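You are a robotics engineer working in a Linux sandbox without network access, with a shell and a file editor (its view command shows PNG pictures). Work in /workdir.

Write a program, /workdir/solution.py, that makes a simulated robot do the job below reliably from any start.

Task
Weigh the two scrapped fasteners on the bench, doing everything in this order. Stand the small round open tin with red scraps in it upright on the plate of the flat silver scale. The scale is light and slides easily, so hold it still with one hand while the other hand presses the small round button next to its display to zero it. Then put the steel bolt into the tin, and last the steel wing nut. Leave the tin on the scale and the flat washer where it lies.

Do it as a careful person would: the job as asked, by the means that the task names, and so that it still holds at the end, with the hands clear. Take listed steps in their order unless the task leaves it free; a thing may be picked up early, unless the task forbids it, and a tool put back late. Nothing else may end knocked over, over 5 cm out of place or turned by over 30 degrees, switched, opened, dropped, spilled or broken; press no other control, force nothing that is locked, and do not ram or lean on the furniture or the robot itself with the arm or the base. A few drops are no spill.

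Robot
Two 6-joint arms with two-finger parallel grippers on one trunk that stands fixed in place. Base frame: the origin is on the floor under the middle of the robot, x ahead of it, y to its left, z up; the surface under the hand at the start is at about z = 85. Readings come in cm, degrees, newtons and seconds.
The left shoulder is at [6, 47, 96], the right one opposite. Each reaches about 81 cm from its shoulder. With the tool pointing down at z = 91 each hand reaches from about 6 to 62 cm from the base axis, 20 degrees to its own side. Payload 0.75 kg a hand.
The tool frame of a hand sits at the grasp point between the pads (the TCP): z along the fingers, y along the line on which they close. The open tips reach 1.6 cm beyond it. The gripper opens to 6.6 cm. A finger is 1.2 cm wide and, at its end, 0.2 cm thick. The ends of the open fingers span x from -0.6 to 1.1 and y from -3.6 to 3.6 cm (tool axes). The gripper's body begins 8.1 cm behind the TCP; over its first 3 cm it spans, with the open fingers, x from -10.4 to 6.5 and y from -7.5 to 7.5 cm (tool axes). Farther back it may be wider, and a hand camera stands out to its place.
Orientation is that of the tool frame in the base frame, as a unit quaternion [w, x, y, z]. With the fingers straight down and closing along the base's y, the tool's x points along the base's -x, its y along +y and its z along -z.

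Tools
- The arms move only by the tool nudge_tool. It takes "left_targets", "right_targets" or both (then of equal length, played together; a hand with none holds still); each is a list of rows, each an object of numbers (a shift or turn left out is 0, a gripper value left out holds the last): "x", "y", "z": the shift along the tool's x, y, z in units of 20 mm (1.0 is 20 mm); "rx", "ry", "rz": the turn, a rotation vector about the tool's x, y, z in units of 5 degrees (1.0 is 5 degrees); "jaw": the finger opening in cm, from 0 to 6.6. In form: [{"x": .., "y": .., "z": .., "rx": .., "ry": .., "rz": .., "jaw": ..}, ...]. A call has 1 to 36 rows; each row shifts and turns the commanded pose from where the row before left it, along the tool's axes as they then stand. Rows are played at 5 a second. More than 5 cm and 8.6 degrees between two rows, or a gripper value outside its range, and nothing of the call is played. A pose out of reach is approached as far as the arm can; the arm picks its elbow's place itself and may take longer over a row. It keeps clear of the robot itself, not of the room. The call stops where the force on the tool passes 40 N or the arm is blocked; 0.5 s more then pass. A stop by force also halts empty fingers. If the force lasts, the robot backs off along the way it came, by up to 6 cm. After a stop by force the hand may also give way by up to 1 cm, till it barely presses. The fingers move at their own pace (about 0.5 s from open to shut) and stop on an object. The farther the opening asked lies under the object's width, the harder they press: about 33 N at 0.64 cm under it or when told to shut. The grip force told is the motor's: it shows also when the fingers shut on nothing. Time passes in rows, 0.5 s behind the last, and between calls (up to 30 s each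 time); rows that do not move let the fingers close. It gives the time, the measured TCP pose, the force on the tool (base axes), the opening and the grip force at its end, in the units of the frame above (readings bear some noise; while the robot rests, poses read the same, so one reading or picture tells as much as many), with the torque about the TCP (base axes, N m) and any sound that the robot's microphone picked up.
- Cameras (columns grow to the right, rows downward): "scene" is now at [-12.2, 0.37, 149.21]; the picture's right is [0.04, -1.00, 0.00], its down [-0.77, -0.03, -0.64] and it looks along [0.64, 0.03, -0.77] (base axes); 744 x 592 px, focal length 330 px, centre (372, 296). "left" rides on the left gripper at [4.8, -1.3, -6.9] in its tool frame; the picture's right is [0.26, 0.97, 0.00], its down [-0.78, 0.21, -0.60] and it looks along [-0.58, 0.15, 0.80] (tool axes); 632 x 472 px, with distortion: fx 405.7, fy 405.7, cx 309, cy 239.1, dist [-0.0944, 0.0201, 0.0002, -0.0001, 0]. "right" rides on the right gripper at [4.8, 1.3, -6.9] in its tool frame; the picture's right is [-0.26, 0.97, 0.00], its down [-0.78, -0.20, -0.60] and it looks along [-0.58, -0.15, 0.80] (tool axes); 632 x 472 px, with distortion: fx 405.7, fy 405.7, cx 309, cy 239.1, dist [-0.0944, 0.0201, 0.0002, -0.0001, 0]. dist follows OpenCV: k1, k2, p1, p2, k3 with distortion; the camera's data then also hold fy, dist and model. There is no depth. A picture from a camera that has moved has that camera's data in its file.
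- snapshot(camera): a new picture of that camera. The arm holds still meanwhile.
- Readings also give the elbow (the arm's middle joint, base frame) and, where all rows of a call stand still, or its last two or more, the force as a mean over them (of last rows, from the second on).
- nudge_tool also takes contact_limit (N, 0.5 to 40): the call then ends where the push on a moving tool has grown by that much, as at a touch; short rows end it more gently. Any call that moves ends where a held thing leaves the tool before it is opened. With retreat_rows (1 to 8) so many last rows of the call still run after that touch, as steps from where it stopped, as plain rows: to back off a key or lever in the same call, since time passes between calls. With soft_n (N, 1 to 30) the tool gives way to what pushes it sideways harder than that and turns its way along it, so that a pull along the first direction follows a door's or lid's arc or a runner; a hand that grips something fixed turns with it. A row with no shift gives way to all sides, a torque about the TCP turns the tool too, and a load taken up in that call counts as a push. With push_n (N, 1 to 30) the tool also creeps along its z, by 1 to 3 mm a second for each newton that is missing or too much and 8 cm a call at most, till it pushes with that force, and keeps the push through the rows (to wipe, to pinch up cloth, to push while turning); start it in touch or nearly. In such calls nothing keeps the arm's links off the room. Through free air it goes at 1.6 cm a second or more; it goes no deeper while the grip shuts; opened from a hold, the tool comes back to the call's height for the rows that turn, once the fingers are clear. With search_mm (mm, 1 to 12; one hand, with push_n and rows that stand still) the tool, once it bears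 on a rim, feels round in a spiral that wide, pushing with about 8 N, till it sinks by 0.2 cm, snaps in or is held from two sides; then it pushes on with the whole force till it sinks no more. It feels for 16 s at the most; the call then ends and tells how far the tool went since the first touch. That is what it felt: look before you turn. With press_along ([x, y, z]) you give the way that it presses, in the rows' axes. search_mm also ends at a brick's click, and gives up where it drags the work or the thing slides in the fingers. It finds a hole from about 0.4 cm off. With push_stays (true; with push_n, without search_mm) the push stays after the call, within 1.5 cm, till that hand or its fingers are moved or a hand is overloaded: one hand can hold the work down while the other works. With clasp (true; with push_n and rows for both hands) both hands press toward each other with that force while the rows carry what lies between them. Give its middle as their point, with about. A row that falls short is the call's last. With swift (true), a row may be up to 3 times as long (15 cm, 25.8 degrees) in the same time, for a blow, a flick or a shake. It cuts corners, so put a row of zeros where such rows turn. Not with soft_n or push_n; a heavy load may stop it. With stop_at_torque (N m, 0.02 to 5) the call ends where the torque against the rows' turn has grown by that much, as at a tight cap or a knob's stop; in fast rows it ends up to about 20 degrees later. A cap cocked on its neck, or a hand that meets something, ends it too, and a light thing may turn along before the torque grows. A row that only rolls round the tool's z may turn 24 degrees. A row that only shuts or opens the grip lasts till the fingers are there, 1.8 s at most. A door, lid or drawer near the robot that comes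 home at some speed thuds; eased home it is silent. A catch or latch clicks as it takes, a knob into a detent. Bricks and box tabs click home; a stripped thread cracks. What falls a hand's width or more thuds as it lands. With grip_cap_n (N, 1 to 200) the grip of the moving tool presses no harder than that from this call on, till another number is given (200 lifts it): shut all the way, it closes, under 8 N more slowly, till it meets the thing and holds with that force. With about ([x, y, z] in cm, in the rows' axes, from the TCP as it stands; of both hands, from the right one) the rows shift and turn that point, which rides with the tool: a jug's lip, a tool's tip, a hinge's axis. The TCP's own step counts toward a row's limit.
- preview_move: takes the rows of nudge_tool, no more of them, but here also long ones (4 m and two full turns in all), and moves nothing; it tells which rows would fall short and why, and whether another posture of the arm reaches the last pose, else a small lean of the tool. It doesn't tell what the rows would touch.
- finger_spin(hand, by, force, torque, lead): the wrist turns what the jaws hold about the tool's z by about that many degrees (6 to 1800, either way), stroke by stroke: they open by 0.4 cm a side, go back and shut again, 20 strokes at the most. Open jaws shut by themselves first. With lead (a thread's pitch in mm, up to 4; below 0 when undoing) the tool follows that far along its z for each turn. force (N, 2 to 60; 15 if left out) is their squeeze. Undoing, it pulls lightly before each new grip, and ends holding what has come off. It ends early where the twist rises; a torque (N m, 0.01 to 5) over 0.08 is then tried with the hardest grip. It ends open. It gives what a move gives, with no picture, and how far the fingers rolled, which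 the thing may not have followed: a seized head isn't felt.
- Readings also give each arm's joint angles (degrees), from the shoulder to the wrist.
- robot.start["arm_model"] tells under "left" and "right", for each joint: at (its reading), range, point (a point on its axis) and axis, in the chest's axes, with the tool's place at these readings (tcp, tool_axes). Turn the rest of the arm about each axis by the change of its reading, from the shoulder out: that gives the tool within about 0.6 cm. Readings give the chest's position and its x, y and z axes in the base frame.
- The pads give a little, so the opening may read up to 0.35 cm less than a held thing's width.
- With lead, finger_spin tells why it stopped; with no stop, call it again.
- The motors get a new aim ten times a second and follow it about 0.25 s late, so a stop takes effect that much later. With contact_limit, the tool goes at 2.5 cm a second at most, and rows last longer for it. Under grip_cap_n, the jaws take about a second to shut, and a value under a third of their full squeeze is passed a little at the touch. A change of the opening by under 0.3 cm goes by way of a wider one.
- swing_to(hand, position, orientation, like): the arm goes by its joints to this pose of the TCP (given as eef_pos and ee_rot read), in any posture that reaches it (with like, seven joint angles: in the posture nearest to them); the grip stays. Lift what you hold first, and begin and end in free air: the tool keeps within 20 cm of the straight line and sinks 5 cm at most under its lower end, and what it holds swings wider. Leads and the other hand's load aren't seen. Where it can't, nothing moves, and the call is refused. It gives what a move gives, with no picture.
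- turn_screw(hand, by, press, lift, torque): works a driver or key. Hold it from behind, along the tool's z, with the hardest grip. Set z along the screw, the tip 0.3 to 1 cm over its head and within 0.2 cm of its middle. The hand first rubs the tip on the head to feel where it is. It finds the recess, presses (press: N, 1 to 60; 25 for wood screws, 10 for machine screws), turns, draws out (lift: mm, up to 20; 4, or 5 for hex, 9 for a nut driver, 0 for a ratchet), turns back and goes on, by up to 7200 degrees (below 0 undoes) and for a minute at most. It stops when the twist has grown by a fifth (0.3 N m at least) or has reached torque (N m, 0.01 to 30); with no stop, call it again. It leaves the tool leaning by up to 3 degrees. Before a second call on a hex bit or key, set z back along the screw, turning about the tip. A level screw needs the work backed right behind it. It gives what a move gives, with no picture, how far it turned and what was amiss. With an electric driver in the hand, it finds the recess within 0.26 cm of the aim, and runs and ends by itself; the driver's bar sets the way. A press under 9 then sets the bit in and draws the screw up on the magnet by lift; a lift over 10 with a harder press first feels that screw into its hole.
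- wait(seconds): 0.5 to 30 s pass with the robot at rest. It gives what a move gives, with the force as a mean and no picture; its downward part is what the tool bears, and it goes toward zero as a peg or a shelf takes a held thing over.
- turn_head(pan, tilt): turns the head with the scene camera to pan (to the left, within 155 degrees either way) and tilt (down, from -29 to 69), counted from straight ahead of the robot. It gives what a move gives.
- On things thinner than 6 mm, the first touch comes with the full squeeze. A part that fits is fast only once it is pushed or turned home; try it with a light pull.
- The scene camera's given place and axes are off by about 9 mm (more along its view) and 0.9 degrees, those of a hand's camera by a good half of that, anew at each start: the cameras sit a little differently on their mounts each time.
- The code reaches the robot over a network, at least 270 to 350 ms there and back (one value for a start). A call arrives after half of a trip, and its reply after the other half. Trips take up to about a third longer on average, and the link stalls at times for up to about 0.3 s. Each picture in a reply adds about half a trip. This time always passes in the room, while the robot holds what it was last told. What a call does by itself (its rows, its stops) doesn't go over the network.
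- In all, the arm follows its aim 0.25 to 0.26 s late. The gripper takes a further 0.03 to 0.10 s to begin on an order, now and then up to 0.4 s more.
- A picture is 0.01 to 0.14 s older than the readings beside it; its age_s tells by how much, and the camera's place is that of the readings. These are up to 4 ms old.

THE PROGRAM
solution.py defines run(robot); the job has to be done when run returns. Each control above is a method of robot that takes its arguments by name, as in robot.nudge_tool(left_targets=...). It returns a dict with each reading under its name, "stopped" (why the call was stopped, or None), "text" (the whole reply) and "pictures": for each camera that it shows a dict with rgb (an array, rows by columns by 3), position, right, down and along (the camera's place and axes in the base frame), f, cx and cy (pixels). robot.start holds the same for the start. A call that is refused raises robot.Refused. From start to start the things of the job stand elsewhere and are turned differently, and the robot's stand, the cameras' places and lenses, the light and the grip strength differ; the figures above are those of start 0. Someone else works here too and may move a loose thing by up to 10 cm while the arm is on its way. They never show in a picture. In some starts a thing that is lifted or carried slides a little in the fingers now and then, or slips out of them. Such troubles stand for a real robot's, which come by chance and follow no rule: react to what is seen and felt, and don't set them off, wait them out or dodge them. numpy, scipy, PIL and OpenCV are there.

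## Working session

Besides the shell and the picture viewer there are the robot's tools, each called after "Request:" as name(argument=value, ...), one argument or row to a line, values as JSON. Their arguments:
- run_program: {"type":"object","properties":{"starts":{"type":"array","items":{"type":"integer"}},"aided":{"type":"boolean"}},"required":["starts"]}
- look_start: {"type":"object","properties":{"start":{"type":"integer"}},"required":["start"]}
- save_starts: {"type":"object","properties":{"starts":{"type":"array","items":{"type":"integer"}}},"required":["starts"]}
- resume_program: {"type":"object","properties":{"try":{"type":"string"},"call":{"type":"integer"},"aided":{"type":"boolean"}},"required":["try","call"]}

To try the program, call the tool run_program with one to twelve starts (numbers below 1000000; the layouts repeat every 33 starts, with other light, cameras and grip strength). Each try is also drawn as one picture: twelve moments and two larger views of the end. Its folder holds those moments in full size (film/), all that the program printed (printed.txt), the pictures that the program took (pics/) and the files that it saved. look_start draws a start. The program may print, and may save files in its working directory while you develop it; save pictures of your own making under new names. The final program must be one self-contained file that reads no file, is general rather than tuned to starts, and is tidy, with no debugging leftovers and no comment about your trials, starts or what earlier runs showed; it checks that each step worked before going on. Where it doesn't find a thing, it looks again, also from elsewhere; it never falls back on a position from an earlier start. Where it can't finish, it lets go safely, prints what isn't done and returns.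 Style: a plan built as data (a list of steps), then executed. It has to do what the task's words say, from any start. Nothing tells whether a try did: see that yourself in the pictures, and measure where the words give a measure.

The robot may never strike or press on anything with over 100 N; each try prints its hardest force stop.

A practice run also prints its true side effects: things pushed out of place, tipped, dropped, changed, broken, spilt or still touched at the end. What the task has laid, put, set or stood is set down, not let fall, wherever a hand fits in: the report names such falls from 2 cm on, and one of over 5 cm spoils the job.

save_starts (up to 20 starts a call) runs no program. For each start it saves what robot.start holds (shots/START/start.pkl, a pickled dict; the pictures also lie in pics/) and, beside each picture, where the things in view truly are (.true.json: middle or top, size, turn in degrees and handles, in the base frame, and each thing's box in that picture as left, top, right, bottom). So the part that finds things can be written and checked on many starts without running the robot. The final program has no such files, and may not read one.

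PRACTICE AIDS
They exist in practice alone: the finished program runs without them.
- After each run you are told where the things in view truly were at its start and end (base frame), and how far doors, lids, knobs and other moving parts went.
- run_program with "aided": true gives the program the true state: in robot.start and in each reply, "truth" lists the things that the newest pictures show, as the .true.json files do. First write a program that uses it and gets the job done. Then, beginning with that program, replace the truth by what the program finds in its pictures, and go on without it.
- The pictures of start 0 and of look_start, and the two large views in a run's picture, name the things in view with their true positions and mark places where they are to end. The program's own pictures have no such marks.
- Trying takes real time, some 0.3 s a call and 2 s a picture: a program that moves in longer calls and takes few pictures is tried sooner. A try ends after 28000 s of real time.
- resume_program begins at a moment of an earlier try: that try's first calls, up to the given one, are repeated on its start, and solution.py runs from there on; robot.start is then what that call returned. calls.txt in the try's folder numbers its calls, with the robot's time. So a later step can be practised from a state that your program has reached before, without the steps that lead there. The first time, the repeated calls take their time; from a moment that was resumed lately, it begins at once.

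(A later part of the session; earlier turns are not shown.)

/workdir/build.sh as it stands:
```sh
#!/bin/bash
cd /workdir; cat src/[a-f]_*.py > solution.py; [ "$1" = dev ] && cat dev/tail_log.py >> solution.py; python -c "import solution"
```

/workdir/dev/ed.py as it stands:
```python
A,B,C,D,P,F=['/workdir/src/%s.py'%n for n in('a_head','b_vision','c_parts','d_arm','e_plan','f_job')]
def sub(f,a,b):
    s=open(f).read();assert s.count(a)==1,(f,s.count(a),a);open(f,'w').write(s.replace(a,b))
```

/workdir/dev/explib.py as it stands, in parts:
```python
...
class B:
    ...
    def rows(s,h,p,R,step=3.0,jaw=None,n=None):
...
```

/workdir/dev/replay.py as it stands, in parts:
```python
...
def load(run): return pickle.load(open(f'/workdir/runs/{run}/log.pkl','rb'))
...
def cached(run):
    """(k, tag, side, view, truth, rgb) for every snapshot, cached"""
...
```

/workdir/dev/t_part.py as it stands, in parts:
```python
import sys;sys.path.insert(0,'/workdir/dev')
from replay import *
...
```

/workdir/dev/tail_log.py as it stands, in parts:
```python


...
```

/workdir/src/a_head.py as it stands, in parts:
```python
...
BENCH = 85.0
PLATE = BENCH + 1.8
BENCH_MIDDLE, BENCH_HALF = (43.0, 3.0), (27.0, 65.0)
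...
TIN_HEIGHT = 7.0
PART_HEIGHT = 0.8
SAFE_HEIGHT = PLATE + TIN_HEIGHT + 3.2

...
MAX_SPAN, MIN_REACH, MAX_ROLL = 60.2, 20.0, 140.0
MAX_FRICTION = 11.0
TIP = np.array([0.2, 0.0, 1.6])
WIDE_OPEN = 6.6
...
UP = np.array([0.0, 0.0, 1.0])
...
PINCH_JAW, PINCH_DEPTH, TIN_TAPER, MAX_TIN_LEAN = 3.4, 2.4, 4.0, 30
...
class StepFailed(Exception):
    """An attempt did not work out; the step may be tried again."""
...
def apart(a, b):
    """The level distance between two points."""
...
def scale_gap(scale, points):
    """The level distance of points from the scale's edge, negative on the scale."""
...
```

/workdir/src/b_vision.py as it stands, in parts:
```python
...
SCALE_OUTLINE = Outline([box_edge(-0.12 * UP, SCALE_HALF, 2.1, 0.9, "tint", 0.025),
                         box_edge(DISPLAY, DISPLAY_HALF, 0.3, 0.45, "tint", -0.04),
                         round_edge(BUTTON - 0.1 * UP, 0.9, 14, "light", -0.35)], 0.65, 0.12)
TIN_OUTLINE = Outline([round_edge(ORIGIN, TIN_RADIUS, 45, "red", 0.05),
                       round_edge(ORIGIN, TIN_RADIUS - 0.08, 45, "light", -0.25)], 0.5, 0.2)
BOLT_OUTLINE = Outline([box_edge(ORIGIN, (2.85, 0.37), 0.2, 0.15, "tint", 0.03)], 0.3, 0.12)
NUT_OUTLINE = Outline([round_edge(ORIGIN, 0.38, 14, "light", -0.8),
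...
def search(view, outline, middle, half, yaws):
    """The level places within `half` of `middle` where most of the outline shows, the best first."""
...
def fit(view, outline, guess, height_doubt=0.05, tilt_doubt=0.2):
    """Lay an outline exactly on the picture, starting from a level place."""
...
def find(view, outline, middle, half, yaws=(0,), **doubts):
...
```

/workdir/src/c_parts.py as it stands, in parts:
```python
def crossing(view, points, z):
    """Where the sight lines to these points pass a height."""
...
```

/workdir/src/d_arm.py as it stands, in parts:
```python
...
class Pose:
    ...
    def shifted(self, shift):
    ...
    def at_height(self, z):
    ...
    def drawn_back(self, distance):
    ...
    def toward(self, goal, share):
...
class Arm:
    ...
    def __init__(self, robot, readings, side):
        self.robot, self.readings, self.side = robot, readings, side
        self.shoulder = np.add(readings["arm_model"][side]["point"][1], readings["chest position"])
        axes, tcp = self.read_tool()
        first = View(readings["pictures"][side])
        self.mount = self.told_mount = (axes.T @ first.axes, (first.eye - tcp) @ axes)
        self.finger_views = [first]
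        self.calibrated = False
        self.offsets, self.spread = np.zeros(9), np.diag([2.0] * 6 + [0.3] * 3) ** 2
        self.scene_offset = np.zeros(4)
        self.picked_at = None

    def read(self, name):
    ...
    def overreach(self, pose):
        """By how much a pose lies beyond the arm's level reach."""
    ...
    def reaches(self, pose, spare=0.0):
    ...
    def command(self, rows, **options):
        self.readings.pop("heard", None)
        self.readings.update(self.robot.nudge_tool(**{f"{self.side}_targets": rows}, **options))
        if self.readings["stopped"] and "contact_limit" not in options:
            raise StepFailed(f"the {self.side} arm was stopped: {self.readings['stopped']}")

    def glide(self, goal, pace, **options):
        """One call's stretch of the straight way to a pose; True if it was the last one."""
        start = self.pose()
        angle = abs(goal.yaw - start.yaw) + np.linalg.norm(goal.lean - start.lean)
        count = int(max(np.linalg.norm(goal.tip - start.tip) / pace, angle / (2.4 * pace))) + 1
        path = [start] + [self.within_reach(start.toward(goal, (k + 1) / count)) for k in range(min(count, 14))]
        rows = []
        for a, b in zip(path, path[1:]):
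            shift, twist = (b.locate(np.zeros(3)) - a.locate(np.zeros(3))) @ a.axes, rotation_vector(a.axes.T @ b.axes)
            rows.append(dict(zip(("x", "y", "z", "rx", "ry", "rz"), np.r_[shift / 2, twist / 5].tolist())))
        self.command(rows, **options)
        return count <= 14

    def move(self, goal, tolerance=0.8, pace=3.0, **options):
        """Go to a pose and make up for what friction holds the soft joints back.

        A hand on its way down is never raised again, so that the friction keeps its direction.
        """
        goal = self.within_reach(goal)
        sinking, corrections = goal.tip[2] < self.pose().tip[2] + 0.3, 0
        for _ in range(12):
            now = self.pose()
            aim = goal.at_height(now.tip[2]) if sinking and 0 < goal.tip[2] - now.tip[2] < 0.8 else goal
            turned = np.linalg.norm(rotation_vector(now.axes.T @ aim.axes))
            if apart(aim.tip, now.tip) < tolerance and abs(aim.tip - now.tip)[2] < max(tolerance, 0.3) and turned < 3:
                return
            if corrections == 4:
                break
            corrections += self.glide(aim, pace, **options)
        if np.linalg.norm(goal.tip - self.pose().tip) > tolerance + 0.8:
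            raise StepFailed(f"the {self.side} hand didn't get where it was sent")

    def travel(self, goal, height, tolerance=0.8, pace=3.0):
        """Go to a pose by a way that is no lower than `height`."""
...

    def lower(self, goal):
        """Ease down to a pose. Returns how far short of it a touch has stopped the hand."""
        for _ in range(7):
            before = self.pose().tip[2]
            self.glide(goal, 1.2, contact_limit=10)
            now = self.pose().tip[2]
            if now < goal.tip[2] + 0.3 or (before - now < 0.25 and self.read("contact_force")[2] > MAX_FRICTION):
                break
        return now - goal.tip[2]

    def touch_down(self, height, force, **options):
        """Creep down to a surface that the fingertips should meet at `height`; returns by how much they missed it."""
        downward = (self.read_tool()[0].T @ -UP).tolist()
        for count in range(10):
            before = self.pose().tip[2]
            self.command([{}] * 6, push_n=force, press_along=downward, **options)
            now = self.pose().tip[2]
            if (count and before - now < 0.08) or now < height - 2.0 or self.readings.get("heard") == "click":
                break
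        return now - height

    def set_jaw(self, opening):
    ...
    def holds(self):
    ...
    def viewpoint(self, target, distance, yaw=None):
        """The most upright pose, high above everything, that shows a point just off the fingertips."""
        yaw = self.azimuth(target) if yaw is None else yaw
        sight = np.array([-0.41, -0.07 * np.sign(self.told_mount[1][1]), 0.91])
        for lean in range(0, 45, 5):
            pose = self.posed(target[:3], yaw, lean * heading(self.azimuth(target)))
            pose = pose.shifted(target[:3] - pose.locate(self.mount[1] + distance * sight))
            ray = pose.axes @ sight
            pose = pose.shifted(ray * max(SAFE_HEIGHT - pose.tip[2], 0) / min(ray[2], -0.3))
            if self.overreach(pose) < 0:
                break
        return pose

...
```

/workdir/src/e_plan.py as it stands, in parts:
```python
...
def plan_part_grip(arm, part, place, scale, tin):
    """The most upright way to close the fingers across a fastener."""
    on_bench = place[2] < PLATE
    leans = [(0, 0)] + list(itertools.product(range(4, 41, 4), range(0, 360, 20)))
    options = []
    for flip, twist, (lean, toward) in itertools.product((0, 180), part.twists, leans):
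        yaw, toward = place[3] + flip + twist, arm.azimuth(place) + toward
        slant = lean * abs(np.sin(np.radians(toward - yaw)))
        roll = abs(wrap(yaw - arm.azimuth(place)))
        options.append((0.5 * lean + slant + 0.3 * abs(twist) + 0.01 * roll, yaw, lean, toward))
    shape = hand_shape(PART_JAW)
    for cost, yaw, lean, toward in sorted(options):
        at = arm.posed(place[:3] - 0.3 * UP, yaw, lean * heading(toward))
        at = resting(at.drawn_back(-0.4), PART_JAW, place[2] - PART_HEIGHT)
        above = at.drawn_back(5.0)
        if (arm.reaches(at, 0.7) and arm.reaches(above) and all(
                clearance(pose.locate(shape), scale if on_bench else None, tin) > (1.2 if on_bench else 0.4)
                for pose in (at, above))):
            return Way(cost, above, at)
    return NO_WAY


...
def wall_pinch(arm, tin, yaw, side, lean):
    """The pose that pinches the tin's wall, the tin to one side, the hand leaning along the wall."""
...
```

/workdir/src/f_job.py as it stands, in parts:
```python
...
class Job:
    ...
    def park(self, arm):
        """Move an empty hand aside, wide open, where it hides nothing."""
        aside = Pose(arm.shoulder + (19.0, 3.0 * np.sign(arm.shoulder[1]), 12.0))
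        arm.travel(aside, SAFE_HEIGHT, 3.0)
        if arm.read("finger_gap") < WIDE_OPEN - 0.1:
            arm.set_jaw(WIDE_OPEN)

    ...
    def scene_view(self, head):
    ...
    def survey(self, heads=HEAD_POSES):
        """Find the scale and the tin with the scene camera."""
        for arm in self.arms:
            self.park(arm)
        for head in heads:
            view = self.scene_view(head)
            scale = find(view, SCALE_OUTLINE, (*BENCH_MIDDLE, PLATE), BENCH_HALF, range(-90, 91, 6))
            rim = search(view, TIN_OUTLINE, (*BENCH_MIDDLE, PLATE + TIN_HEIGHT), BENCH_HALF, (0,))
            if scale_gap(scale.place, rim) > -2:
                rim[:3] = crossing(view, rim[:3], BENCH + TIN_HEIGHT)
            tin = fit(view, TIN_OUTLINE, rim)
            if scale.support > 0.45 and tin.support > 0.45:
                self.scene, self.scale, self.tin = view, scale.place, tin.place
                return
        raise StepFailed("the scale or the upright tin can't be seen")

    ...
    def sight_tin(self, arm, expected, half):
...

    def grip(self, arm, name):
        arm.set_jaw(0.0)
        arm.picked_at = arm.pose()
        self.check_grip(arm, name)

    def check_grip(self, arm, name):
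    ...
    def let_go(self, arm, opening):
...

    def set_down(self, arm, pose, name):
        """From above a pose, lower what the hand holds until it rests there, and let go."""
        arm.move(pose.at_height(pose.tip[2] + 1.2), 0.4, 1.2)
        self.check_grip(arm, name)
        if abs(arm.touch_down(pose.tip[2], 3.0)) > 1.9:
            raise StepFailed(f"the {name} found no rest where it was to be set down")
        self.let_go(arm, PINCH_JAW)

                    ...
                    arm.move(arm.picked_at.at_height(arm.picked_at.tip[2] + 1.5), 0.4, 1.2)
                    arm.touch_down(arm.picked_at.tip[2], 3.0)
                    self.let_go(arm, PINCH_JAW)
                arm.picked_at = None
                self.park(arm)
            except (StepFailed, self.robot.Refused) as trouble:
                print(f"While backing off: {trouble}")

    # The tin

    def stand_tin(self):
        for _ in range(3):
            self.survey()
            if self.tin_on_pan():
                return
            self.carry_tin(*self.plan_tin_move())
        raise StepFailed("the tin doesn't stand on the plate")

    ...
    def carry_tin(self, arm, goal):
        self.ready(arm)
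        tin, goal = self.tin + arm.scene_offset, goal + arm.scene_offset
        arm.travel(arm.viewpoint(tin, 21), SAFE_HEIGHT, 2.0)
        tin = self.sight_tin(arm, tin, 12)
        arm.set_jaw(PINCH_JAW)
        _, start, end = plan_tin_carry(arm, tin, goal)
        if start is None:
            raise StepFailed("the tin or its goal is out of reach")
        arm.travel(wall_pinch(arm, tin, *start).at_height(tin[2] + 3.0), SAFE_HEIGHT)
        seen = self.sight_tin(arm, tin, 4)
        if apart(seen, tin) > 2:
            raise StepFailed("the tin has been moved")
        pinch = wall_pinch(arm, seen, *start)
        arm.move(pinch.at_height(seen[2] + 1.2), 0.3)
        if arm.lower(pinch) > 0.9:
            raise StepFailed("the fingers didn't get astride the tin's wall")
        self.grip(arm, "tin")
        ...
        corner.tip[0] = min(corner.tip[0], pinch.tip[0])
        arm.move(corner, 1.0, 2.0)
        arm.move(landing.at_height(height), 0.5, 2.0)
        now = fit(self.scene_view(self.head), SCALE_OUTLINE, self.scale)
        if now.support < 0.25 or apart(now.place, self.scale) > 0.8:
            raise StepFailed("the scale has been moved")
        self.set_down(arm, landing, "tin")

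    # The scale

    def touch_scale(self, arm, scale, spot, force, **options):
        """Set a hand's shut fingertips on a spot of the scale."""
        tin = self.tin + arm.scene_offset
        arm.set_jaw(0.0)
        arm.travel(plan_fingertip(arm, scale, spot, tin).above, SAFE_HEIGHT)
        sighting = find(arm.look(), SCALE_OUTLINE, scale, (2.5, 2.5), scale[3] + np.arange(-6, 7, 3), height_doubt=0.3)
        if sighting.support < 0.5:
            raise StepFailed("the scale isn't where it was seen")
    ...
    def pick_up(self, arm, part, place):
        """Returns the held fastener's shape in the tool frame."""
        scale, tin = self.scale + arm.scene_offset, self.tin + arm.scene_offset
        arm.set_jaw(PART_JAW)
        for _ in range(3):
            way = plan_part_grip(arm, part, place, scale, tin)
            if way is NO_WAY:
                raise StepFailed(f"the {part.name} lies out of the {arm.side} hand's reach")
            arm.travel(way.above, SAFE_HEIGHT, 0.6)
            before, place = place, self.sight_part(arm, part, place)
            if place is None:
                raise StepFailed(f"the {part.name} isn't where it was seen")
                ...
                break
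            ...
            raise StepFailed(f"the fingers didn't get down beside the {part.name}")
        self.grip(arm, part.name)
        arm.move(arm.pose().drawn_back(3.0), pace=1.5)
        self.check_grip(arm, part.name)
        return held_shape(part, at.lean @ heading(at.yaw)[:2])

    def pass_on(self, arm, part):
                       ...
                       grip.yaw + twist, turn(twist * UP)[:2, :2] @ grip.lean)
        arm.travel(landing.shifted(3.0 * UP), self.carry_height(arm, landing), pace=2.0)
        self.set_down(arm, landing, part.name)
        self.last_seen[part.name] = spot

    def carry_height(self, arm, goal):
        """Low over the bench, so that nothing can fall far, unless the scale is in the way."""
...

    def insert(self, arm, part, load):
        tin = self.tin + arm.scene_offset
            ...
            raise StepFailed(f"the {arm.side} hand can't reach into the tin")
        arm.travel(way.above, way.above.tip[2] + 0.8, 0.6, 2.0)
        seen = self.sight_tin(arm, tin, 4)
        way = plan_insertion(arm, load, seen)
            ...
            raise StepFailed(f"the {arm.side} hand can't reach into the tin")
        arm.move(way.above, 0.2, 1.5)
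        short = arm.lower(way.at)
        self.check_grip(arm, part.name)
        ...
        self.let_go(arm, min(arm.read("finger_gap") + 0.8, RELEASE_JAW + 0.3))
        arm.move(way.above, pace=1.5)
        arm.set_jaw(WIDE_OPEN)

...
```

View /workdir/pics/tin.png

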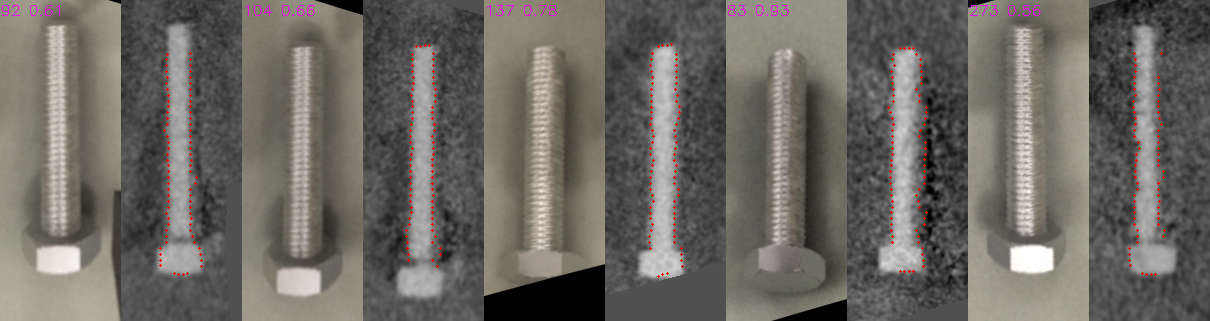

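```bash
cd /workdir && python - <<'E'
import sys;sys.path.insert(0,'/workdir/dev')
from ed import *
sub(B,'(2.85, 0.37), 0.2, 0.15, "tint", 0.03)], 0.3, 0.12)','(2.9, 0.32), 0.2, 0.15, "tint", 0.03)], 0.3, 0.14)')
sub(A,'SAFE_HEIGHT = PLATE + TIN_HEIGHT + 3.2','LOOK_HEIGHT = PLATE + TIN_HEIGHT + 3.2\nSAFE_HEIGHT = LOOK_HEIGHT + 2.0')
sub(A,'MAX_FRICTION = 11.0','MAX_FRICTION = 12.0')
sub(D,'ray * max(SAFE_HEIGHT - pose.tip[2], 0)','ray * max(LOOK_HEIGHT - pose.tip[2], 0)')
sub(D,'''            if self.overreach(pose) < 0:
                break''','''            if self.overreach(pose) < -2.0:
                break''')
sub(D,'''        self.readings.pop("heard", None)
        self.readings.update(self.robot.nudge_tool(**{f"{self.side}_targets": rows}, **options))
        if self.readings["stopped"] and "contact_limit" not in options:
            raise StepFailed''','''        """Play rows. One stop is let pass where the arm is stretched, as friction alone reads near the limit there."""
        stopped_before = self.readings.pop("stopped", None)
        self.readings.pop("heard", None)
        self.readings.update(self.robot.nudge_tool(**{f"{self.side}_targets": rows}, **options))
        if self.readings["stopped"] and (stopped_before or self.overreach(self.pose()) < -4.0):
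            raise StepFailed''')
sub(D,'def glide(self, goal, pace, **options):','def glide(self, goal, pace):')
sub(D,'''        self.command(rows, **options)
        return count <= 14''','''        self.command(rows)
        return count <= 14''')
sub(D,'def move(self, goal, tolerance=0.8, pace=3.0, **options):','def move(self, goal, tolerance=0.8, pace=3.0):')
sub(D,'self.glide(aim, pace, **options)','self.glide(aim, pace)')
s=open(D).read();i=s.index('    def lower(');j=s.index('    def touch_down(')
open(D,'w').write(s[:i]+'''    def lower(self, above, goal):
        """Ease down the line from one pose to another. Returns how far short a touch has stopped the hand."""
        for _ in range(12):
            before = self.pose().tip[2]
            if before < goal.tip[2] + 0.3:
                break
            share = (above.tip[2] - before + 1.6) / (above.tip[2] - goal.tip[2])
            self.glide(above.toward(goal, np.clip(share, 0, 1)), 1.0)
            if before - self.pose().tip[2] < 0.4 and self.read("contact_force")[2] > MAX_FRICTION:
                break
        return self.pose().tip[2] - goal.tip[2]

'''+s[j:])

sub(F,'''        """Move an empty hand aside, wide open, where it hides nothing."""
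''','''        """Move a hand aside, empty and wide open, where it hides nothing."""
        if arm.holds():
            self.put_back(arm)
        arm.picked_at = None
''')
sub(F,'''            rim = search(view, TIN_OUTLINE, (*BENCH_MIDDLE, PLATE + TIN_HEIGHT), BENCH_HALF, (0,))
            if scale_gap(scale.place, rim) > -2:
                rim[:3] = crossing(view, rim[:3], BENCH + TIN_HEIGHT)
            tin = fit(view, TIN_OUTLINE, rim)
''','''            tin = find(view, TIN_OUTLINE, (*BENCH_MIDDLE, PLATE + TIN_HEIGHT), BENCH_HALF)
            if scale_gap(scale.place, tin.place) > -2:
                tin = fit(view, TIN_OUTLINE, np.r_[crossing(view, tin.place[:3], BENCH + TIN_HEIGHT), 0])
''')
s=open(F).read();i=s.index('    def set_down(');j=s.index('    # The tin\n')
open(F,'w').write(s[:i]+'''    def set_down(self, arm, pose):
        """From above a pose, lower what the hand holds until it rests there, and let go."""
        arm.move(pose.at_height(pose.tip[2] + 1.5), 0.7, 1.2)
        if arm.holds():
            arm.touch_down(pose.tip[2], 3.0)
        self.let_go(arm, PINCH_JAW)
        arm.move(arm.pose().drawn_back(4.0), 1.5, 1.5)

    def put_back(self, arm):
        """Return what a hand holds to where it was picked up."""
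        spot = arm.picked_at
        if apart(spot.tip, arm.pose().tip) > 2:
            arm.travel(spot.shifted(4.0 * UP), arm.carry_height, 1.5, 2.0)
        self.set_down(arm, spot)

    def recover(self):
        """Put back whatever is held and take both hands out of the way."""
        for arm in self.arms:
            for _ in range(3):
                try:
                    self.park(arm)
                    break
                except (StepFailed, self.robot.Refused) as trouble:
                    print(f"While backing off: {trouble}")

'''+s[j:])
sub(D,'        self.picked_at = None\n','        self.picked_at = self.carry_height = None\n')
sub(F,'''    def grip(self, arm, name):
        arm.set_jaw(0.0)
        arm.picked_at = arm.pose()
''','''    def grip(self, arm, name, carry_height):
        arm.set_jaw(0.0)
        arm.picked_at, arm.carry_height = arm.pose(), carry_height
''')
s=open(F).read();i=s.index('        arm.travel(wall_pinch(arm, tin, *start)');j=s.index('    # The scale\n')
open(F,'w').write(s[:i]+'''        arm.travel(wall_pinch(arm, tin, *start).drawn_back(PINCH_DEPTH + 3.3), SAFE_HEIGHT)
        seen = self.sight_tin(arm, tin, 4)
        if apart(seen, tin) > 2:
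            raise StepFailed("the tin has been moved")
        pinch = wall_pinch(arm, seen, *start)
        above = pinch.drawn_back(PINCH_DEPTH + 1.3)
        arm.move(above, 0.3)
        if arm.lower(above, pinch) > 0.9:
            raise StepFailed("the fingers didn't get astride the tin's wall")
        foot_to_tip = arm.pose().tip[2] - seen[2] + TIN_HEIGHT
        self.grip(arm, "tin", PLATE + 2.6 + foot_to_tip)

        landing = wall_pinch(arm, goal, *end).at_height(goal[2] - TIN_HEIGHT + foot_to_tip)
        arm.move(arm.pose().at_height(arm.carry_height), 0.5, 1.2)
        self.check_grip(arm, "tin")
        corner = arm.pose().toward(landing.at_height(arm.carry_height), 0.6)
        corner.tip[0] = min(corner.tip[0], pinch.tip[0])
        for pose in (corner, landing.at_height(arm.carry_height)):
            arm.move(pose, 1.5, 2.0)
            self.check_grip(arm, "tin")
        now = fit(self.scene_view(self.head), SCALE_OUTLINE, self.scale)
        if now.support < 0.25 or apart(now.place, self.scale) > 0.8:
            raise StepFailed("the scale has been moved")
        self.set_down(arm, landing)

'''+s[j:])
sub(F,'self.grip(arm, part.name)','self.grip(arm, part.name, SAFE_HEIGHT + 0.5)')
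sub(F,'self.set_down(arm, landing, part.name)','self.check_grip(arm, part.name)\n        self.set_down(arm, landing)')
sub(F,'''        arm.travel(landing.shifted(3.0 * UP), self.carry_height(arm, landing), pace=2.0)
''','''        clear_way = scale_gap(self.scale + arm.scene_offset, np.linspace(grip.tip, landing.tip, 20)).min() > 7
        arm.travel(landing.shifted(4.0 * UP), BENCH + 5.0 if clear_way else arm.carry_height, 1.5, 2.0)
''')
s=open(F).read();i=s.index('    def carry_height(');j=s.index('    def insert(')
open(F,'w').write(s[:i]+s[j:])
sub(F,'arm.travel(way.above, way.above.tip[2] + 0.8, 0.6, 2.0)\n','arm.travel(way.above, arm.carry_height, 1.0, 2.0)\n        self.check_grip(arm, part.name)\n')
sub(F,'''        arm.move(way.above, 0.2, 1.5)
        short = arm.lower(way.at)''','''        arm.move(way.above, 0.35, 1.5)
        short = arm.lower(way.above, way.at)''')
sub(F,'''        arm.move(way.above, pace=1.5)
        arm.set_jaw(WIDE_OPEN)''','''        arm.move(way.above, 1.5, 1.5)
        arm.move(way.above.at_height(SAFE_HEIGHT), 1.5)
        arm.set_jaw(WIDE_OPEN)''')
sub(P,'arm.reaches(at, 0.7) and arm.reaches(above)','arm.reaches(at, 1.5) and arm.reaches(above, 1.0)')
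E
./build.sh dev; python dev/t_part.py 009_start70 009_start93 009_start78 | tr '|' '\n' | grep -c NONE; cat dev/t_look2.py | head -40; ls dev
```

```text
2
exec(open('/workdir/dev/load.py').read())
for run in sorted(glob.glob('/workdir/runs/007_*')):
    for tag,side,v,T,rgb in cached(run):
        n=tag[:-3]
        if n in('bolt','wing nut','washer') or tag=='scene':
            sc=T['check scale'];scale=np.r_[sc['centre'][:2],PLATE,sc['yaw']+90];tin=np.r_[T['scrap tin']['centre'][:2],92,0];t0=time.time()
            if tag=='scene':
                scale=fit(v,SCALE_OUTLINE,search(v,SCALE_OUTLINE,[44,3,PLATE],(24,50),range(-90,91,6)),.1,.5).place
                tin=fit(v,TIN_OUTLINE,search(v,TIN_OUTLINE,[40,3,92],(26,62),[0]),.1,.5).place
                print(run[-2:],' | '.join('%d,%d L%.1f W%.1f s%.2f p%.2f'%(*b.place[:2],*b[1:]) for b in spot_blobs(v,[43,3],(27,65),BENCH,scale,tin)));continue
            B=[b for b in spot_blobs(v,T[n]['centre'],(8,8),BENCH,scale,tin) if b.width>1.1];out=[]
            for b in B:
                s1=fit(v,BOLT_OUTLINE,search(v,BOLT_OUTLINE,b.place,(3,3),range(0,180,5)));s2=fit(v,NUT_OUTLINE,search(v,NUT_OUTLINE,b.place,(1.5,1.5),[0]));s=s1 if n=='bolt' else s2
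                out.append('L%.1f W%.1f bolt %.2f nut %.2f'%(b.length,b.width,s1.support,s2.support)+(' at %.1f,%.1f y%d'%(*(s.place[:2]-T[n]['centre'][:2]),wrap((s if n=='bolt' else b).place[3]-T[n]['yaw'],180)) if n!='washer' else ''))
            if n!='washer' or tag.endswith('21'):print('  ',tag[:4],tag[-2:],' | '.join(out))
print(time.time()-t0)
a.png
an.py
b.png
collect.py
ed.py
errs.pkl
explib.py
fing.py
geo.py
joff.py
lay.py
load.py
mont.py
replay.py
scl.py
t_disp.py
t_look.py
t_look2.py
t_part.py
t_part2.py
t_plan.py
t_s3.py
t_scene.py
t_scene2.py
t_span.py
t_tin.py
t_tin2.py
tail_log.py
```

```bash
cd /workdir && cat > dev/t_scene3.py <<'E'
import sys,time;sys.path.insert(0,'/workdir/dev')
from replay import *
for run in sys.argv[1:]:
  run=run.split('/')[-1];print(run[-3:],end=' ');last=None
  for k,tag,side,mk,T,rgb in cached(run):
    if side is None and 'carry_tin' not in tag and 'scrap tin' in T:
        t=T['scrap tin'];key=tuple(np.round(t['centre']))+(len(T),)
        if key==last: continue
        last=key;view=mk();t0=time.time()
        scale = find(view, SCALE_OUTLINE, (*BENCH_MIDDLE, PLATE), BENCH_HALF, range(-90, 91, 6))
        tin = find(view, TIN_OUTLINE, (*BENCH_MIDDLE, PLATE + TIN_HEIGHT), BENCH_HALF)
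        if scale_gap(scale.place, tin.place) > -2:
            tin = fit(view, TIN_OUTLINE, np.r_[crossing(view, tin.place[:3], BENCH + TIN_HEIGHT), 0])
        print('%d S%.1f/%.2f T%.1f/%.2f'%(k,apart(scale.place,T['check scale']['centre']),scale.support,apart(tin.place,t['centre']),tin.support),end=' | ')
  print('%.1fs'%(time.time()-t0))
E
python dev/t_scene3.py runs/007_* runs/008_* runs/009_*
```

```text
t44 4 S1.1/0.98 T2.0/0.72 | 0.6s
t46 4 S2.7/0.53 T4.4/1.00 | 0.6s
t47 4 S1.4/0.82 T1.6/0.68 | 0.5s
t53 4 S1.8/0.87 T1.7/0.70 | 0.5s
t55 4 S0.4/0.93 T0.1/0.73 | 0.5s
t60 4 S1.8/0.85 T2.0/0.58 | 0.5s
t41 4 S2.1/0.88 T2.6/0.63 | 46 S2.1/0.91 T2.3/0.63 | 341 S2.1/0.88 T2.3/0.72 | 380 S2.1/0.85 T2.3/0.73 | 0.5s
t67 5 S1.7/0.79 T1.8/0.90 | 36 S1.7/0.66 T1.6/0.91 | 68 S1.6/0.75 T2.3/0.97 | 148 S1.6/0.66 T2.3/0.89 | 0.5s
t70 5 S0.7/0.66 T1.2/0.66 | 32 S0.7/0.66 T0.6/0.67 | 86 S0.6/0.66 T0.7/0.66 | 97 S0.7/0.69 T0.6/0.69 | 0.5s
t78 4 S1.5/0.86 T1.0/0.80 | 34 S1.5/0.79 T1.5/0.91 | 76 S1.5/0.75 T1.5/0.80 | 107 S1.5/0.75 T1.4/0.76 | 140 S1.5/0.80 T1.5/0.91 | 180 S1.5/0.84 T1.5/0.86 | 387 S1.5/0.86 T21.0/0.61 | 402 S1.5/0.85 T21.8/0.51 | 0.6s
t81 4 S0.6/0.71 T1.1/0.82 | 20 S0.6/0.75 T1.0/0.84 | 0.6s
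t93 4 S1.3/0.84 T1.8/0.94 | 33 S1.3/0.88 T1.9/0.99 | 219 S1.4/0.87 T1.9/0.98 | 0.5s
```

Request:
run_program(
  starts=[81,78,116,124,119],
  aided=true,
)

```text
start 81: the program ran to its end; ended at 296 s after 183 calls; force stops 0; side effects: none; picture: runs/010_start81/film.png
truly, at the start (base frame, cm): scrap tin middle [44.2, 22.2, 88.5], turned 97.0 degrees; check scale pan top [53.2, -0.7, 86.8], turned -78.0 degrees; check scale middle [51.4, -1.1, 85.9], turned -78.0 degrees; check scale tare button middle [44.2, -8.3, 86.9], slid to -0.0 (shut 0.0, open 0.2); bolt middle [35.2, -31.5, 85.9], turned -177.0 degrees; wing nut middle [62.9, -15.6, 86.0], turned 123.0 degrees; washer middle [35.9, 20.0, 85.1], turned -90.0 degrees; used post cap middle [44.2, 22.2, 86.0], turned 97.0 degrees; used post cap middle [46.3, 21.9, 86.0], turned 97.0 degrees; right bench drawer middle [42.9, 5.0, 71.9], slid to 0.0 (shut 0.0, open 38.0)
truly, at the end (base frame, cm): scrap tin middle [51.3, -1.2, 90.3], turned 93.0 degrees; check scale middle [51.4, -1.1, 85.9], turned -78.0 degrees; check scale tare button middle [44.2, -8.3, 86.9], slid to -0.0 (shut 0.0, open 0.2); wing nut middle [51.9, -1.9, 88.6], turned -153.0 degrees; washer middle [35.9, 20.0, 85.1], turned -90.0 degrees
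truly, parts that move: check scale tare button slides from 0 (shut) to 2 (open) mm: -0 at the start, -0 to 2 on the way, -0 at the end; right bench drawer slides from 0 (shut) to 380 (open) mm: 0 at the start, 0 to 0 on the way, 0 at the end; lane dial turns from -135 (shut) to 135 (open) degrees: -135 at the start, -135 to -135 on the way, -135 at the end; power switch of the date coder turns from 8 (shut) to -8 (open) degrees: 8 at the start, 8 to 8 on the way, 8 at the end; direction dial turns from -40 (shut) to 40 (open) degrees: 40 at the start, 40 to 40 on the way, 40 at the end; START key slides from 0 (shut) to 5 (open) mm: -0 at the start, -0 to -0 on the way, -0 at the end; clamp dial turns from -40 (shut) to 40 (open) degrees: -40 at the start, -40 to -40 on the way, -40 at the end; STOP key slides from 0 (shut) to 5 (open) mm: -0 at the start, -0 to -0 on the way, -0 at the end
Done: stand the tin on the scale
Done: hold the scale and zero it
Done: put the bolt into the tin
Trying to put the wing nut into the tin: the wing nut isn't in the right hand
Done: put the wing nut into the tin
Done: leave the tin on the scale with the hands clear

start 78: the program ran to its end; ended at 313 s after 196 calls; force stops 1, the hardest at 40 N; side effects: none; picture: runs/010_start78/film.png
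truly, at the start (base frame, cm): scrap tin middle [36.7, 41.6, 88.5], turned -8.0 degrees; check scale pan top [55.2, 12.7, 86.8], turned -88.0 degrees; check scale middle [53.4, 12.6, 85.9], turned -88.0 degrees; check scale tare button middle [45.0, 6.8, 86.9], slid to -0.0 (shut 0.0, open 0.2); bolt middle [26.1, -9.1, 85.9], turned -73.0 degrees; wing nut middle [36.9, 7.3, 86.0], turned 143.0 degrees; washer middle [27.0, 35.3, 85.1], turned -90.0 degrees; used post cap middle [35.8, 39.7, 86.0], turned -8.0 degrees; used post cap middle [36.7, 41.6, 86.0], turned -8.0 degrees; used post cap middle [37.6, 43.5, 86.0], turned -8.0 degrees; dark tray middle [61.5, 48.0, 87.5], turned -88.0 degrees
truly, at the end (base frame, cm): scrap tin middle [53.2, 11.4, 90.3], turned -17.0 degrees; check scale pan top [55.2, 12.7, 86.8], turned -88.0 degrees; check scale middle [53.4, 12.6, 85.9], turned -88.0 degrees; check scale tare button middle [45.0, 6.8, 86.9], slid to -0.0 (shut 0.0, open 0.2); bolt middle [53.9, 12.8, 87.8], turned -25.0 degrees; wing nut middle [55.1, 10.3, 88.2], turned -160.0 degrees; washer middle [27.0, 35.3, 85.1], turned -90.0 degrees; dark tray middle [61.5, 48.0, 87.5], turned -88.0 degrees
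truly, parts that move: check scale tare button slides from 0 (shut) to 2 (open) mm: -0 at the start, -0 to 2 on the way, -0 at the end; right bench drawer slides from 0 (shut) to 380 (open) mm: 0 at the start, 0 to 0 on the way, 0 at the end; power switch of the date coder turns from 8 (shut) to -8 (open) degrees: 8 at the start, 8 to 8 on the way, 8 at the end; lever of the date coder turns from 90 (shut) to 0 (open) degrees: 90 at the start, 90 to 90 on the way, 90 at the end; TEST key slides from 0 (shut) to 5 (open) mm: -0 at the start, -0 to -0 on the way, -0 at the end; lane dial turns from -135 (shut) to 135 (open) degrees: -135 at the start, -135 to -135 on the way, -135 at the end
Done: stand the tin on the scale
Done: hold the scale and zero it
Done: put the bolt into the tin
Trying to put the wing nut into the tin: the wing nut lies out of the left hand's reach
Done: put the wing nut into the tin
Done: leave the tin on the scale with the hands clear

start 116: the program ran to its end; ended at 340 s after 195 calls; force stops 7, the hardest at 40 N; side effects: none; picture: runs/010_start116/film.png
truly, at the start (base frame, cm): scrap tin middle [24.3, 23.2, 88.5], turned -176.0 degrees; check scale pan top [56.1, 0.4, 86.8], turned -98.0 degrees; check scale middle [54.3, 0.6, 85.9], turned -98.0 degrees; bolt middle [27.7, -35.0, 85.9], turned 61.0 degrees; wing nut middle [38.1, -18.0, 86.0], turned 7.0 degrees; washer middle [27.0, 11.7, 85.1], turned -90.0 degrees; used post cap middle [23.8, 21.2, 86.0], turned -176.0 degrees; used post cap middle [24.3, 23.2, 86.0], turned -176.0 degrees; used post cap middle [24.8, 25.2, 86.0], turned -176.0 degrees; right bench drawer middle [37.9, 5.0, 71.9], slid to 0.0 (shut 0.0, open 38.0)
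truly, at the end (base frame, cm): scrap tin middle [54.0, -0.2, 90.3], turned 180.0 degrees; check scale middle [54.3, 0.6, 85.9], turned -98.0 degrees; check scale tare button middle [45.1, -3.7, 86.9], slid to -0.0 (shut 0.0, open 0.2); dark tray middle [61.5, 48.0, 87.5], turned -88.0 degrees
truly, parts that move: right bench drawer slides from 0 (shut) to 380 (open) mm: 0 at the start, 0 to 0 on the way, 0 at the end; check scale tare button slides from 0 (shut) to 2 (open) mm: -0 at the start, -0 to 2 on the way, -0 at the end; power switch of the date coder turns from 8 (shut) to -8 (open) degrees: 8 at the start, 8 to 8 on the way, 8 at the end; lane dial turns from -135 (shut) to 135 (open) degrees: -135 at the start, -135 to -135 on the way, -135 at the end; direction dial turns from -40 (shut) to 40 (open) degrees: 40 at the start, 40 to 40 on the way, 40 at the end; lever of the date coder turns from 90 (shut) to 0 (open) degrees: 90 at the start, 90 to 90 on the way, 90 at the end; clamp dial turns from -40 (shut) to 40 (open) degrees: -40 at the start, -40 to -40 on the way, -40 at the end
Done: stand the tin on the scale
Done: hold the scale and zero it
Done: put the bolt into the tin
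Trying to put the wing nut into the tin: the right arm was stopped: stopped in row 1 (right hand): the force on the tool passed its limit at 40 N (the readings are from after the stop); the commanded pose is now the measured one
Done: put the wing nut into the tin
Done: leave the tin on the scale with the hands clear

start 124: the program ran to its end; ended at 378 s after 222 calls; force stops 0; side effects: none; picture: runs/010_start124/film.png
truly, at the start (base frame, cm): scrap tin middle [32.2, 34.4, 88.5], turned -147.0 degrees; check scale pan top [56.4, 8.6, 86.8], turned -67.0 degrees; check scale middle [54.7, 7.9, 85.9], turned -67.0 degrees; check scale tare button middle [49.0, -0.5, 86.9], slid to -0.0 (shut 0.0, open 0.2); bolt middle [27.7, -9.4, 85.9], turned 116.0 degrees; wing nut middle [42.8, -10.3, 86.0], turned 179.0 degrees; washer middle [27.0, 21.8, 85.1], turned -90.0 degrees; used post cap middle [32.8, 32.4, 86.0], turned -147.0 degrees; used post cap middle [32.2, 34.4, 86.0], turned -147.0 degrees; used post cap middle [31.6, 36.4, 86.0], turned -147.0 degrees; right bench drawer middle [37.9, 10.0, 71.9], slid to 0.0 (shut 0.0, open 38.0)
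truly, at the end (base frame, cm): scrap tin middle [54.6, 7.7, 90.3], turned 154.0 degrees; check scale middle [54.7, 7.9, 85.9], turned -67.0 degrees; check scale tare button middle [49.0, -0.6, 86.9], slid to -0.0 (shut 0.0, open 0.2); bolt middle [54.8, 6.9, 88.0], turned 155.0 degrees; washer middle [27.0, 21.8, 85.1], turned -90.0 degrees; dark tray middle [61.5, 53.0, 87.5], turned -88.0 degrees
truly, parts that move: check scale tare button slides from 0 (shut) to 2 (open) mm: -0 at the start, -0 to 2 on the way, -0 at the end; right bench drawer slides from 0 (shut) to 380 (open) mm: 0 at the start, 0 to 0 on the way, 0 at the end; power switch of the date coder turns from 8 (shut) to -8 (open) degrees: 8 at the start, 8 to 8 on the way, 8 at the end; lane dial turns from -135 (shut) to 135 (open) degrees: -135 at the start, -135 to -135 on the way, -135 at the end; lever of the date coder turns from 90 (shut) to 0 (open) degrees: 90 at the start, 90 to 90 on the way, 90 at the end; direction dial turns from -40 (shut) to 40 (open) degrees: 40 at the start, 40 to 40 on the way, 40 at the end; clamp dial turns from -40 (shut) to 40 (open) degrees: -40 at the start, -40 to -40 on the way, -40 at the end
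Done: stand the tin on the scale
Done: hold the scale and zero it
Done: put the bolt into the tin
Trying to put the wing nut into the tin: the wing nut isn't where it was seen
Done: put the wing nut into the tin
Done: leave the tin on the scale with the hands clear

start 119: the program ran to its end; ended at 342 s after 209 calls; force stops 0; side effects: none; picture: runs/010_start119/film.png
truly, at the start (base frame, cm): scrap tin middle [24.8, 53.3, 88.5], turned -32.0 degrees; check scale pan top [39.1, 15.2, 86.8], turned -102.0 degrees; check scale middle [37.3, 15.6, 85.9], turned -102.0 degrees; check scale tare button middle [27.7, 12.1, 86.9], slid to -0.0 (shut 0.0, open 0.2); bolt middle [41.3, -7.0, 85.9], turned -172.0 degrees; wing nut middle [50.8, 0.2, 86.0], turned -141.0 degrees; washer middle [27.0, 37.4, 85.1], turned -90.0 degrees; used post cap middle [26.4, 54.7, 86.0], turned -32.0 degrees; right bench drawer middle [37.9, 10.0, 71.9], slid to 0.0 (shut 0.0, open 38.0); STOP key middle [80.0, -45.0, 93.1], slid to -0.0 (shut 0.0, open 0.5); START key middle [80.0, -38.5, 93.1], slid to -0.0 (shut 0.0, open 0.5)
truly, at the end (base frame, cm): scrap tin middle [38.1, 13.6, 90.3], turned 24.0 degrees; check scale middle [37.3, 15.6, 85.9], turned -102.0 degrees; check scale tare button middle [27.7, 12.0, 86.9], slid to -0.0 (shut 0.0, open 0.2); bolt middle [37.2, 13.8, 88.7], turned -43.0 degrees; wing nut middle [38.6, 14.9, 88.5], turned 106.0 degrees; washer middle [27.0, 37.4, 85.1], turned -90.0 degrees; dark tray middle [61.5, 53.0, 87.5], turned -88.0 degrees
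truly, parts that move: check scale tare button slides from 0 (shut) to 2 (open) mm: -0 at the start, -0 to 2 on the way, -0 at the end; right bench drawer slides from 0 (shut) to 380 (open) mm: 0 at the start, 0 to 0 on the way, 0 at the end; STOP key slides from 0 (shut) to 5 (open) mm: -0 at the start, -0 to -0 on the way, -0 at the end; START key slides from 0 (shut) to 5 (open) mm: -0 at the start, -0 to -0 on the way, -0 at the end; lane dial turns from -135 (shut) to 135 (open) degrees: -135 at the start, -135 to -135 on the way, -135 at the end; power switch of the date coder turns from 8 (shut) to -8 (open) degrees: 8 at the start, 8 to 8 on the way, 8 at the end; direction dial turns from -40 (shut) to 40 (open) degrees: 40 at the start, 40 to 40 on the way, 40 at the end; clamp dial turns from -40 (shut) to 40 (open) degrees: -40 at the start, -40 to -40 on the way, -40 at the end
Done: stand the tin on the scale
Done: hold the scale and zero it
Trying to put the bolt into the tin: the bolt isn't where it was seen
Done: put the bolt into the tin
Done: put the wing nut into the tin
Done: leave the tin on the scale with the hands clear
```

```bash
cd /workdir && cat > dev/audit.py <<'E'
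import sys,pickle,numpy as np
from scipy.spatial.transform import Rotation as Rot
np.set_printoptions(precision=1,suppress=True,linewidth=200)
for run in sys.argv[1:]:
    run=run.rstrip('/').split('/')[-1]
    L=pickle.load(open(f'/workdir/runs/{run}/log.pkl','rb'));out=[];gap={'left':6.6,'right':6.6};held={};prev=None;pos={}
    for k,(tag,kw,r) in enumerate(L):
        t=tag.split(' ')[-1].split('>')
        h='left' if 'left_targets' in kw else 'right' if 'right_targets' in kw else None
        if r.get('heard'): out.append(f"{k}:{r['heard']}")
        if h:
            R=Rot.from_quat(np.roll(r[h+'_ee_rot'],-1)).as_matrix();tip=r[h+'_eef_pos']+R@[.2,0,1.6];g=r[h+'_finger_gap'];lean=np.degrees(np.arccos(-R[2,2]))
            if r['stopped']: out.append(f"{k}:STOP[{'>'.join(t[-2:])} {'40N' if '40 N' in r['stopped'] else r['stopped'][:90]}]")
            if 'grip' in t: out.append(f"{k}:grip{h[0]} {g:.2f} z{tip[2]:.1f} L{lean:.0f}");held[h]=g
            elif 'let_go' in t: out.append(f"{k}:{'in' if 'insert' in t else 'down'} z{tip[2]:.1f} L{lean:.0f}");held.pop(h,None)
            elif h in held and abs(g-held[h])>.12: out.append(f"{k}:GAP {g:.2f} z{tip[2]:.1f}");held[h]=g
            if h in held and g<.05: held.pop(h)
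        for T in r.get('truth') or []:
            n=T['name']
            if n in('bolt','wing nut','scrap tin','check scale','washer'):
                c=np.array(T['centre'])
                if n in pos and not held and np.linalg.norm((c-pos[n])[:2])>(.6 if n in('check scale','washer') else 1) and c[2]<93 and pos[n][2]<93 : out.append(f"{k}:{n[-5:]}->{c}")
                pos[n]=c
                if n=='scrap tin' and T.get('tilt',0)>6: out.append(f"{k}:tintilt {T['tilt']}")
    print(run,' | '.join(out))
E
python dev/audit.py runs/010_*
```

```text
010_start116 19:gripl 0.27 z89.6 L26 | 28:STOP[set_down>move 40N] | 33:down z90.9 L26 | 63:click | 95:gripr 0.84 z85.0 L2 | 101:STOP[travel>move 40N] | 103:STOP[travel>move 40N] | 110:in z90.6 L28 | 110:bolt->[54.2  1.6 88.8] | 133:gripr 1.18 z85.1 L1 | 139:STOP[travel>move 40N] | 140:STOP[travel>move 40N] | 151:down z85.2 L1 | 172:gripr 1.18 z85.1 L1 | 179:STOP[travel>move 40N] | 186:in z91.3 L27 | 186:g nut->[54.4 -1.7 87.8] | 188:STOP[insert>move 40N]
010_start119 17:gripl 0.20 z89.4 L5 | 28:down z91.3 L4 | 61:click | 88:bolt->[ 36.2 -11.   85.9] | 108:gripr 0.85 z84.9 L1 | 118:down z84.9 L0 | 143:gripl 0.85 z85.2 L1 | 160:in z88.9 L1 | 184:gripl 1.35 z85.6 L27 | 199:GAP 1.15 z89.6 | 201:in z89.5 L5 | 201:g nut->[38.9 14.3 89. ]
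010_start124 19:gripl 0.22 z89.1 L3 | 33:down z90.9 L8 | 68:click | 106:gripl 0.85 z85.5 L10 | 120:in z90.7 L19 | 120:bolt->[55.1  7.  89. ] | 143:gripr 1.18 z84.9 L2 | 153:down z84.8 L2 | 172:g nut->[36.8 -1.9 86. ] | 199:gripl 1.18 z85.4 L4 | 214:in z89.9 L19 | 214:g nut->[54.4  5.7 88.4]
010_start78 19:gripl 0.35 z89.2 L4 | 30:down z90.8 L4 | 63:click | 97:gripl 0.83 z85.1 L10 | 108:STOP[insert>lower 40N] | 110:in z88.7 L9 | 130:g nut->[41.1  3.6 86. ] | 163:gripl 1.33 z85.0 L2 | 187:in z88.5 L9 | 188:bolt->[53.9 12.8 87.8]
010_start81 20:gripl 0.26 z89.9 L26 | 29:down z91.7 L25 | 62:click | 93:gripr 0.83 z85.0 L1 | 113:in z90.3 L23 | 113:bolt->[50.6 -0.9 87.8] | 137:gripr 0.00 z85.7 L24 | 137:g nut->[ 64.  -15.1  86. ] | 138:g nut->[ 62.8 -16.   85.6] | 159:gripr 0.80 z85.5 L27 | 174:in z90.2 L23 | 174:g nut->[51.9 -1.9 88.6]
```

```bash
cd /workdir && python dev/an.py 010_start81 127 137 | cut -c1-150; python dev/an.py 010_start116 24 33 | cut -c1-110; python dev/an.py 010_start116 98 110 | cut -c1-110;  python dev/an.py 010_start116 137 141 | cut -c1-110; ls runs/010_start81/pics | tail -22 | grep png | tr '\n' ' '
```

```text
127 put_in_tin>pick_up>tr r 14 [ 61.5 -16.3  98.5] F [-27 -17 -10] g3.78  
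128 put_in_tin>pick_up>tr r 3 [ 61.3 -16.2  88.7] F [22 13  3] g3.78  
129 put_in_tin>pick_up>tr r 1 [ 61.3 -16.3  88.8] F [29 18  0] g3.78  
130 put_in_tin>pick_up>tr r 1 [ 61.4 -16.5  89.6] F [ 4  4 -8] g3.78  
131 pick_up>sight_part>look right scrap[51.4, -1.3, 90.3] check[51.4, -1.1, 85.9] wing [62.9, -15.6, 86.0]
132 put_in_tin>pick_up>move r 3 [ 63.5 -16.1  89.2] F [-27 -15  -3] g3.78  
133 put_in_tin>pick_up>move r 2 [ 63.6 -16.1  86.5] F [-29 -17  -2] g3.78  
134 put_in_tin>pick_up>move r 1 [ 63.5 -16.1  86. ] F [14  9  5] g3.78  
135 put_in_tin>pick_up>touch_down r 6 [ 63.7 -16.2  85.7] F [-6 -3  7] g3.81  
136 put_in_tin>pick_up>touch_down r 6 [ 63.7 -16.1  85.7] F [-6 -3  8] g3.81  
137 pick_up>grip>set_jaw r 1 [ 63.8 -16.1  85.7] F [4 4 8] g0.00  
24 stand_tin>carry_tin>move l 14 [46.1 -0.2 94.1] F [-19  19  -6] g0.23  
25 stand_tin>carry_tin>move l 3 [50.8 -1.  94.2] F [-25  24  -7] g0.23  
26 hot stand_tin>carry_tin>scene_view scene scrap[54.8, 0.8, 93.2] t4 check[54.3, 0.6, 85.9] bolt[27.7, -35.0,
27 carry_tin>set_down>move l 2 [51.  -0.7 91.5] F [ 26 -25   6] g0.23  
28 carry_tin>set_down>move l 2 [50.7 -0.7 91.8] F [-10  10  -3] g0.23 stopped in row 2 (left hand): the force 
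29 carry_tin>set_down>move l 1 [50.8 -0.7 92.1] F [ 21 -18   4] g0.23  
30 carry_tin>set_down>move l 1 [50.7 -0.6 92.4] F [-11  11  -9] g0.23  
31 carry_tin>set_down>touch_down l 6 [50.8 -0.7 91.5] F [ 24 -23   8] g0.23  
32 carry_tin>set_down>touch_down l 6 [50.9 -0.8 91.5] F [ 19 -18   7] g0.23  
33 set_down>let_go>set_jaw l 1 [50.8 -0.8 90.9] F [ 18 -18   4] g3.42  
98 put_in_tin>insert>tr r 6 [ 27.5 -34.7  99.4] F [  1   2 -10] g0.84  
99 put_in_tin>insert>tr r 14 [ 45.  -13.8 101.4] F [-13 -12  -6] g0.84  
100 put_in_tin>insert>tr r 9 [ 54.7  -0.8 100. ] F [ -9 -11  -2] g0.84   right hand out of reach, appro
101 put_in_tin>insert>tr r 2 [54.5 -0.4 94.7] F [17 17  5] g0.84 stopped in row 2 (right hand): the force on t
102 put_in_tin>insert>tr r 2 [54.4 -0.7 95.1] F [ 9  9 -6] g0.84  
103 put_in_tin>insert>tr r 2 [54.5 -0.7 97.4] F [8 8 6] g0.84 stopped in row 2 (right hand): the force on the 
104 insert>sight_tin>look right scrap[54.5, 0.2, 90.3] check[54.3, 0.6, 85.9] bolt[54.0, -1.2, 97.7] t30 wing 
105 put_in_tin>insert>move r 1 [53.7 -0.9 97.4] F [-25 -25  -9] g0.84  
106 put_in_tin>insert>lower r 2 [53.7 -0.4 95.8] F [-25 -25  -8] g0.84  
107 put_in_tin>insert>lower r 2 [54.2  0.2 94.6] F [2 2 6] g0.84  
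108 put_in_tin>insert>lower r 2 [54.4  0.3 92.6] F [-26 -25  -6] g0.84  
109 put_in_tin>insert>lower r 2 [54.8  0.7 91.3] F [7 6 5] g0.84  
110 insert>let_go>set_jaw r 1 [55.   0.8 90.6] F [22 21  7] g1.60  
137 put_in_tin>insert>tr r 14 [ 54.   -2.3 102.3] F [-13 -13  -4] g1.18  
138 put_in_tin>insert>tr r 2 [53.8 -1.6 98.2] F [17 15  5] g1.18  
139 put_in_tin>insert>tr r 1 [53.9 -1.5 95.8] F [-22 -22  -8] g1.18 stopped in row 1 (right hand): the force o
140 put_in_tin>insert>tr r 1 [53.8 -1.5 94.7] F [-4 -6 -1] g1.18 stopped in row 1 (right hand): the force on t
141 park>put_back>tr r 3 [52.9 -2.3 98.1] F [ -7  -6 -10] g1.18  
145_right.png 148_scene.png 151_right.png 158_right.png 172_scene.png 175_right.png 177_right.png 184_right.png 199_right.png 213_right.png 216_scene.png 
```

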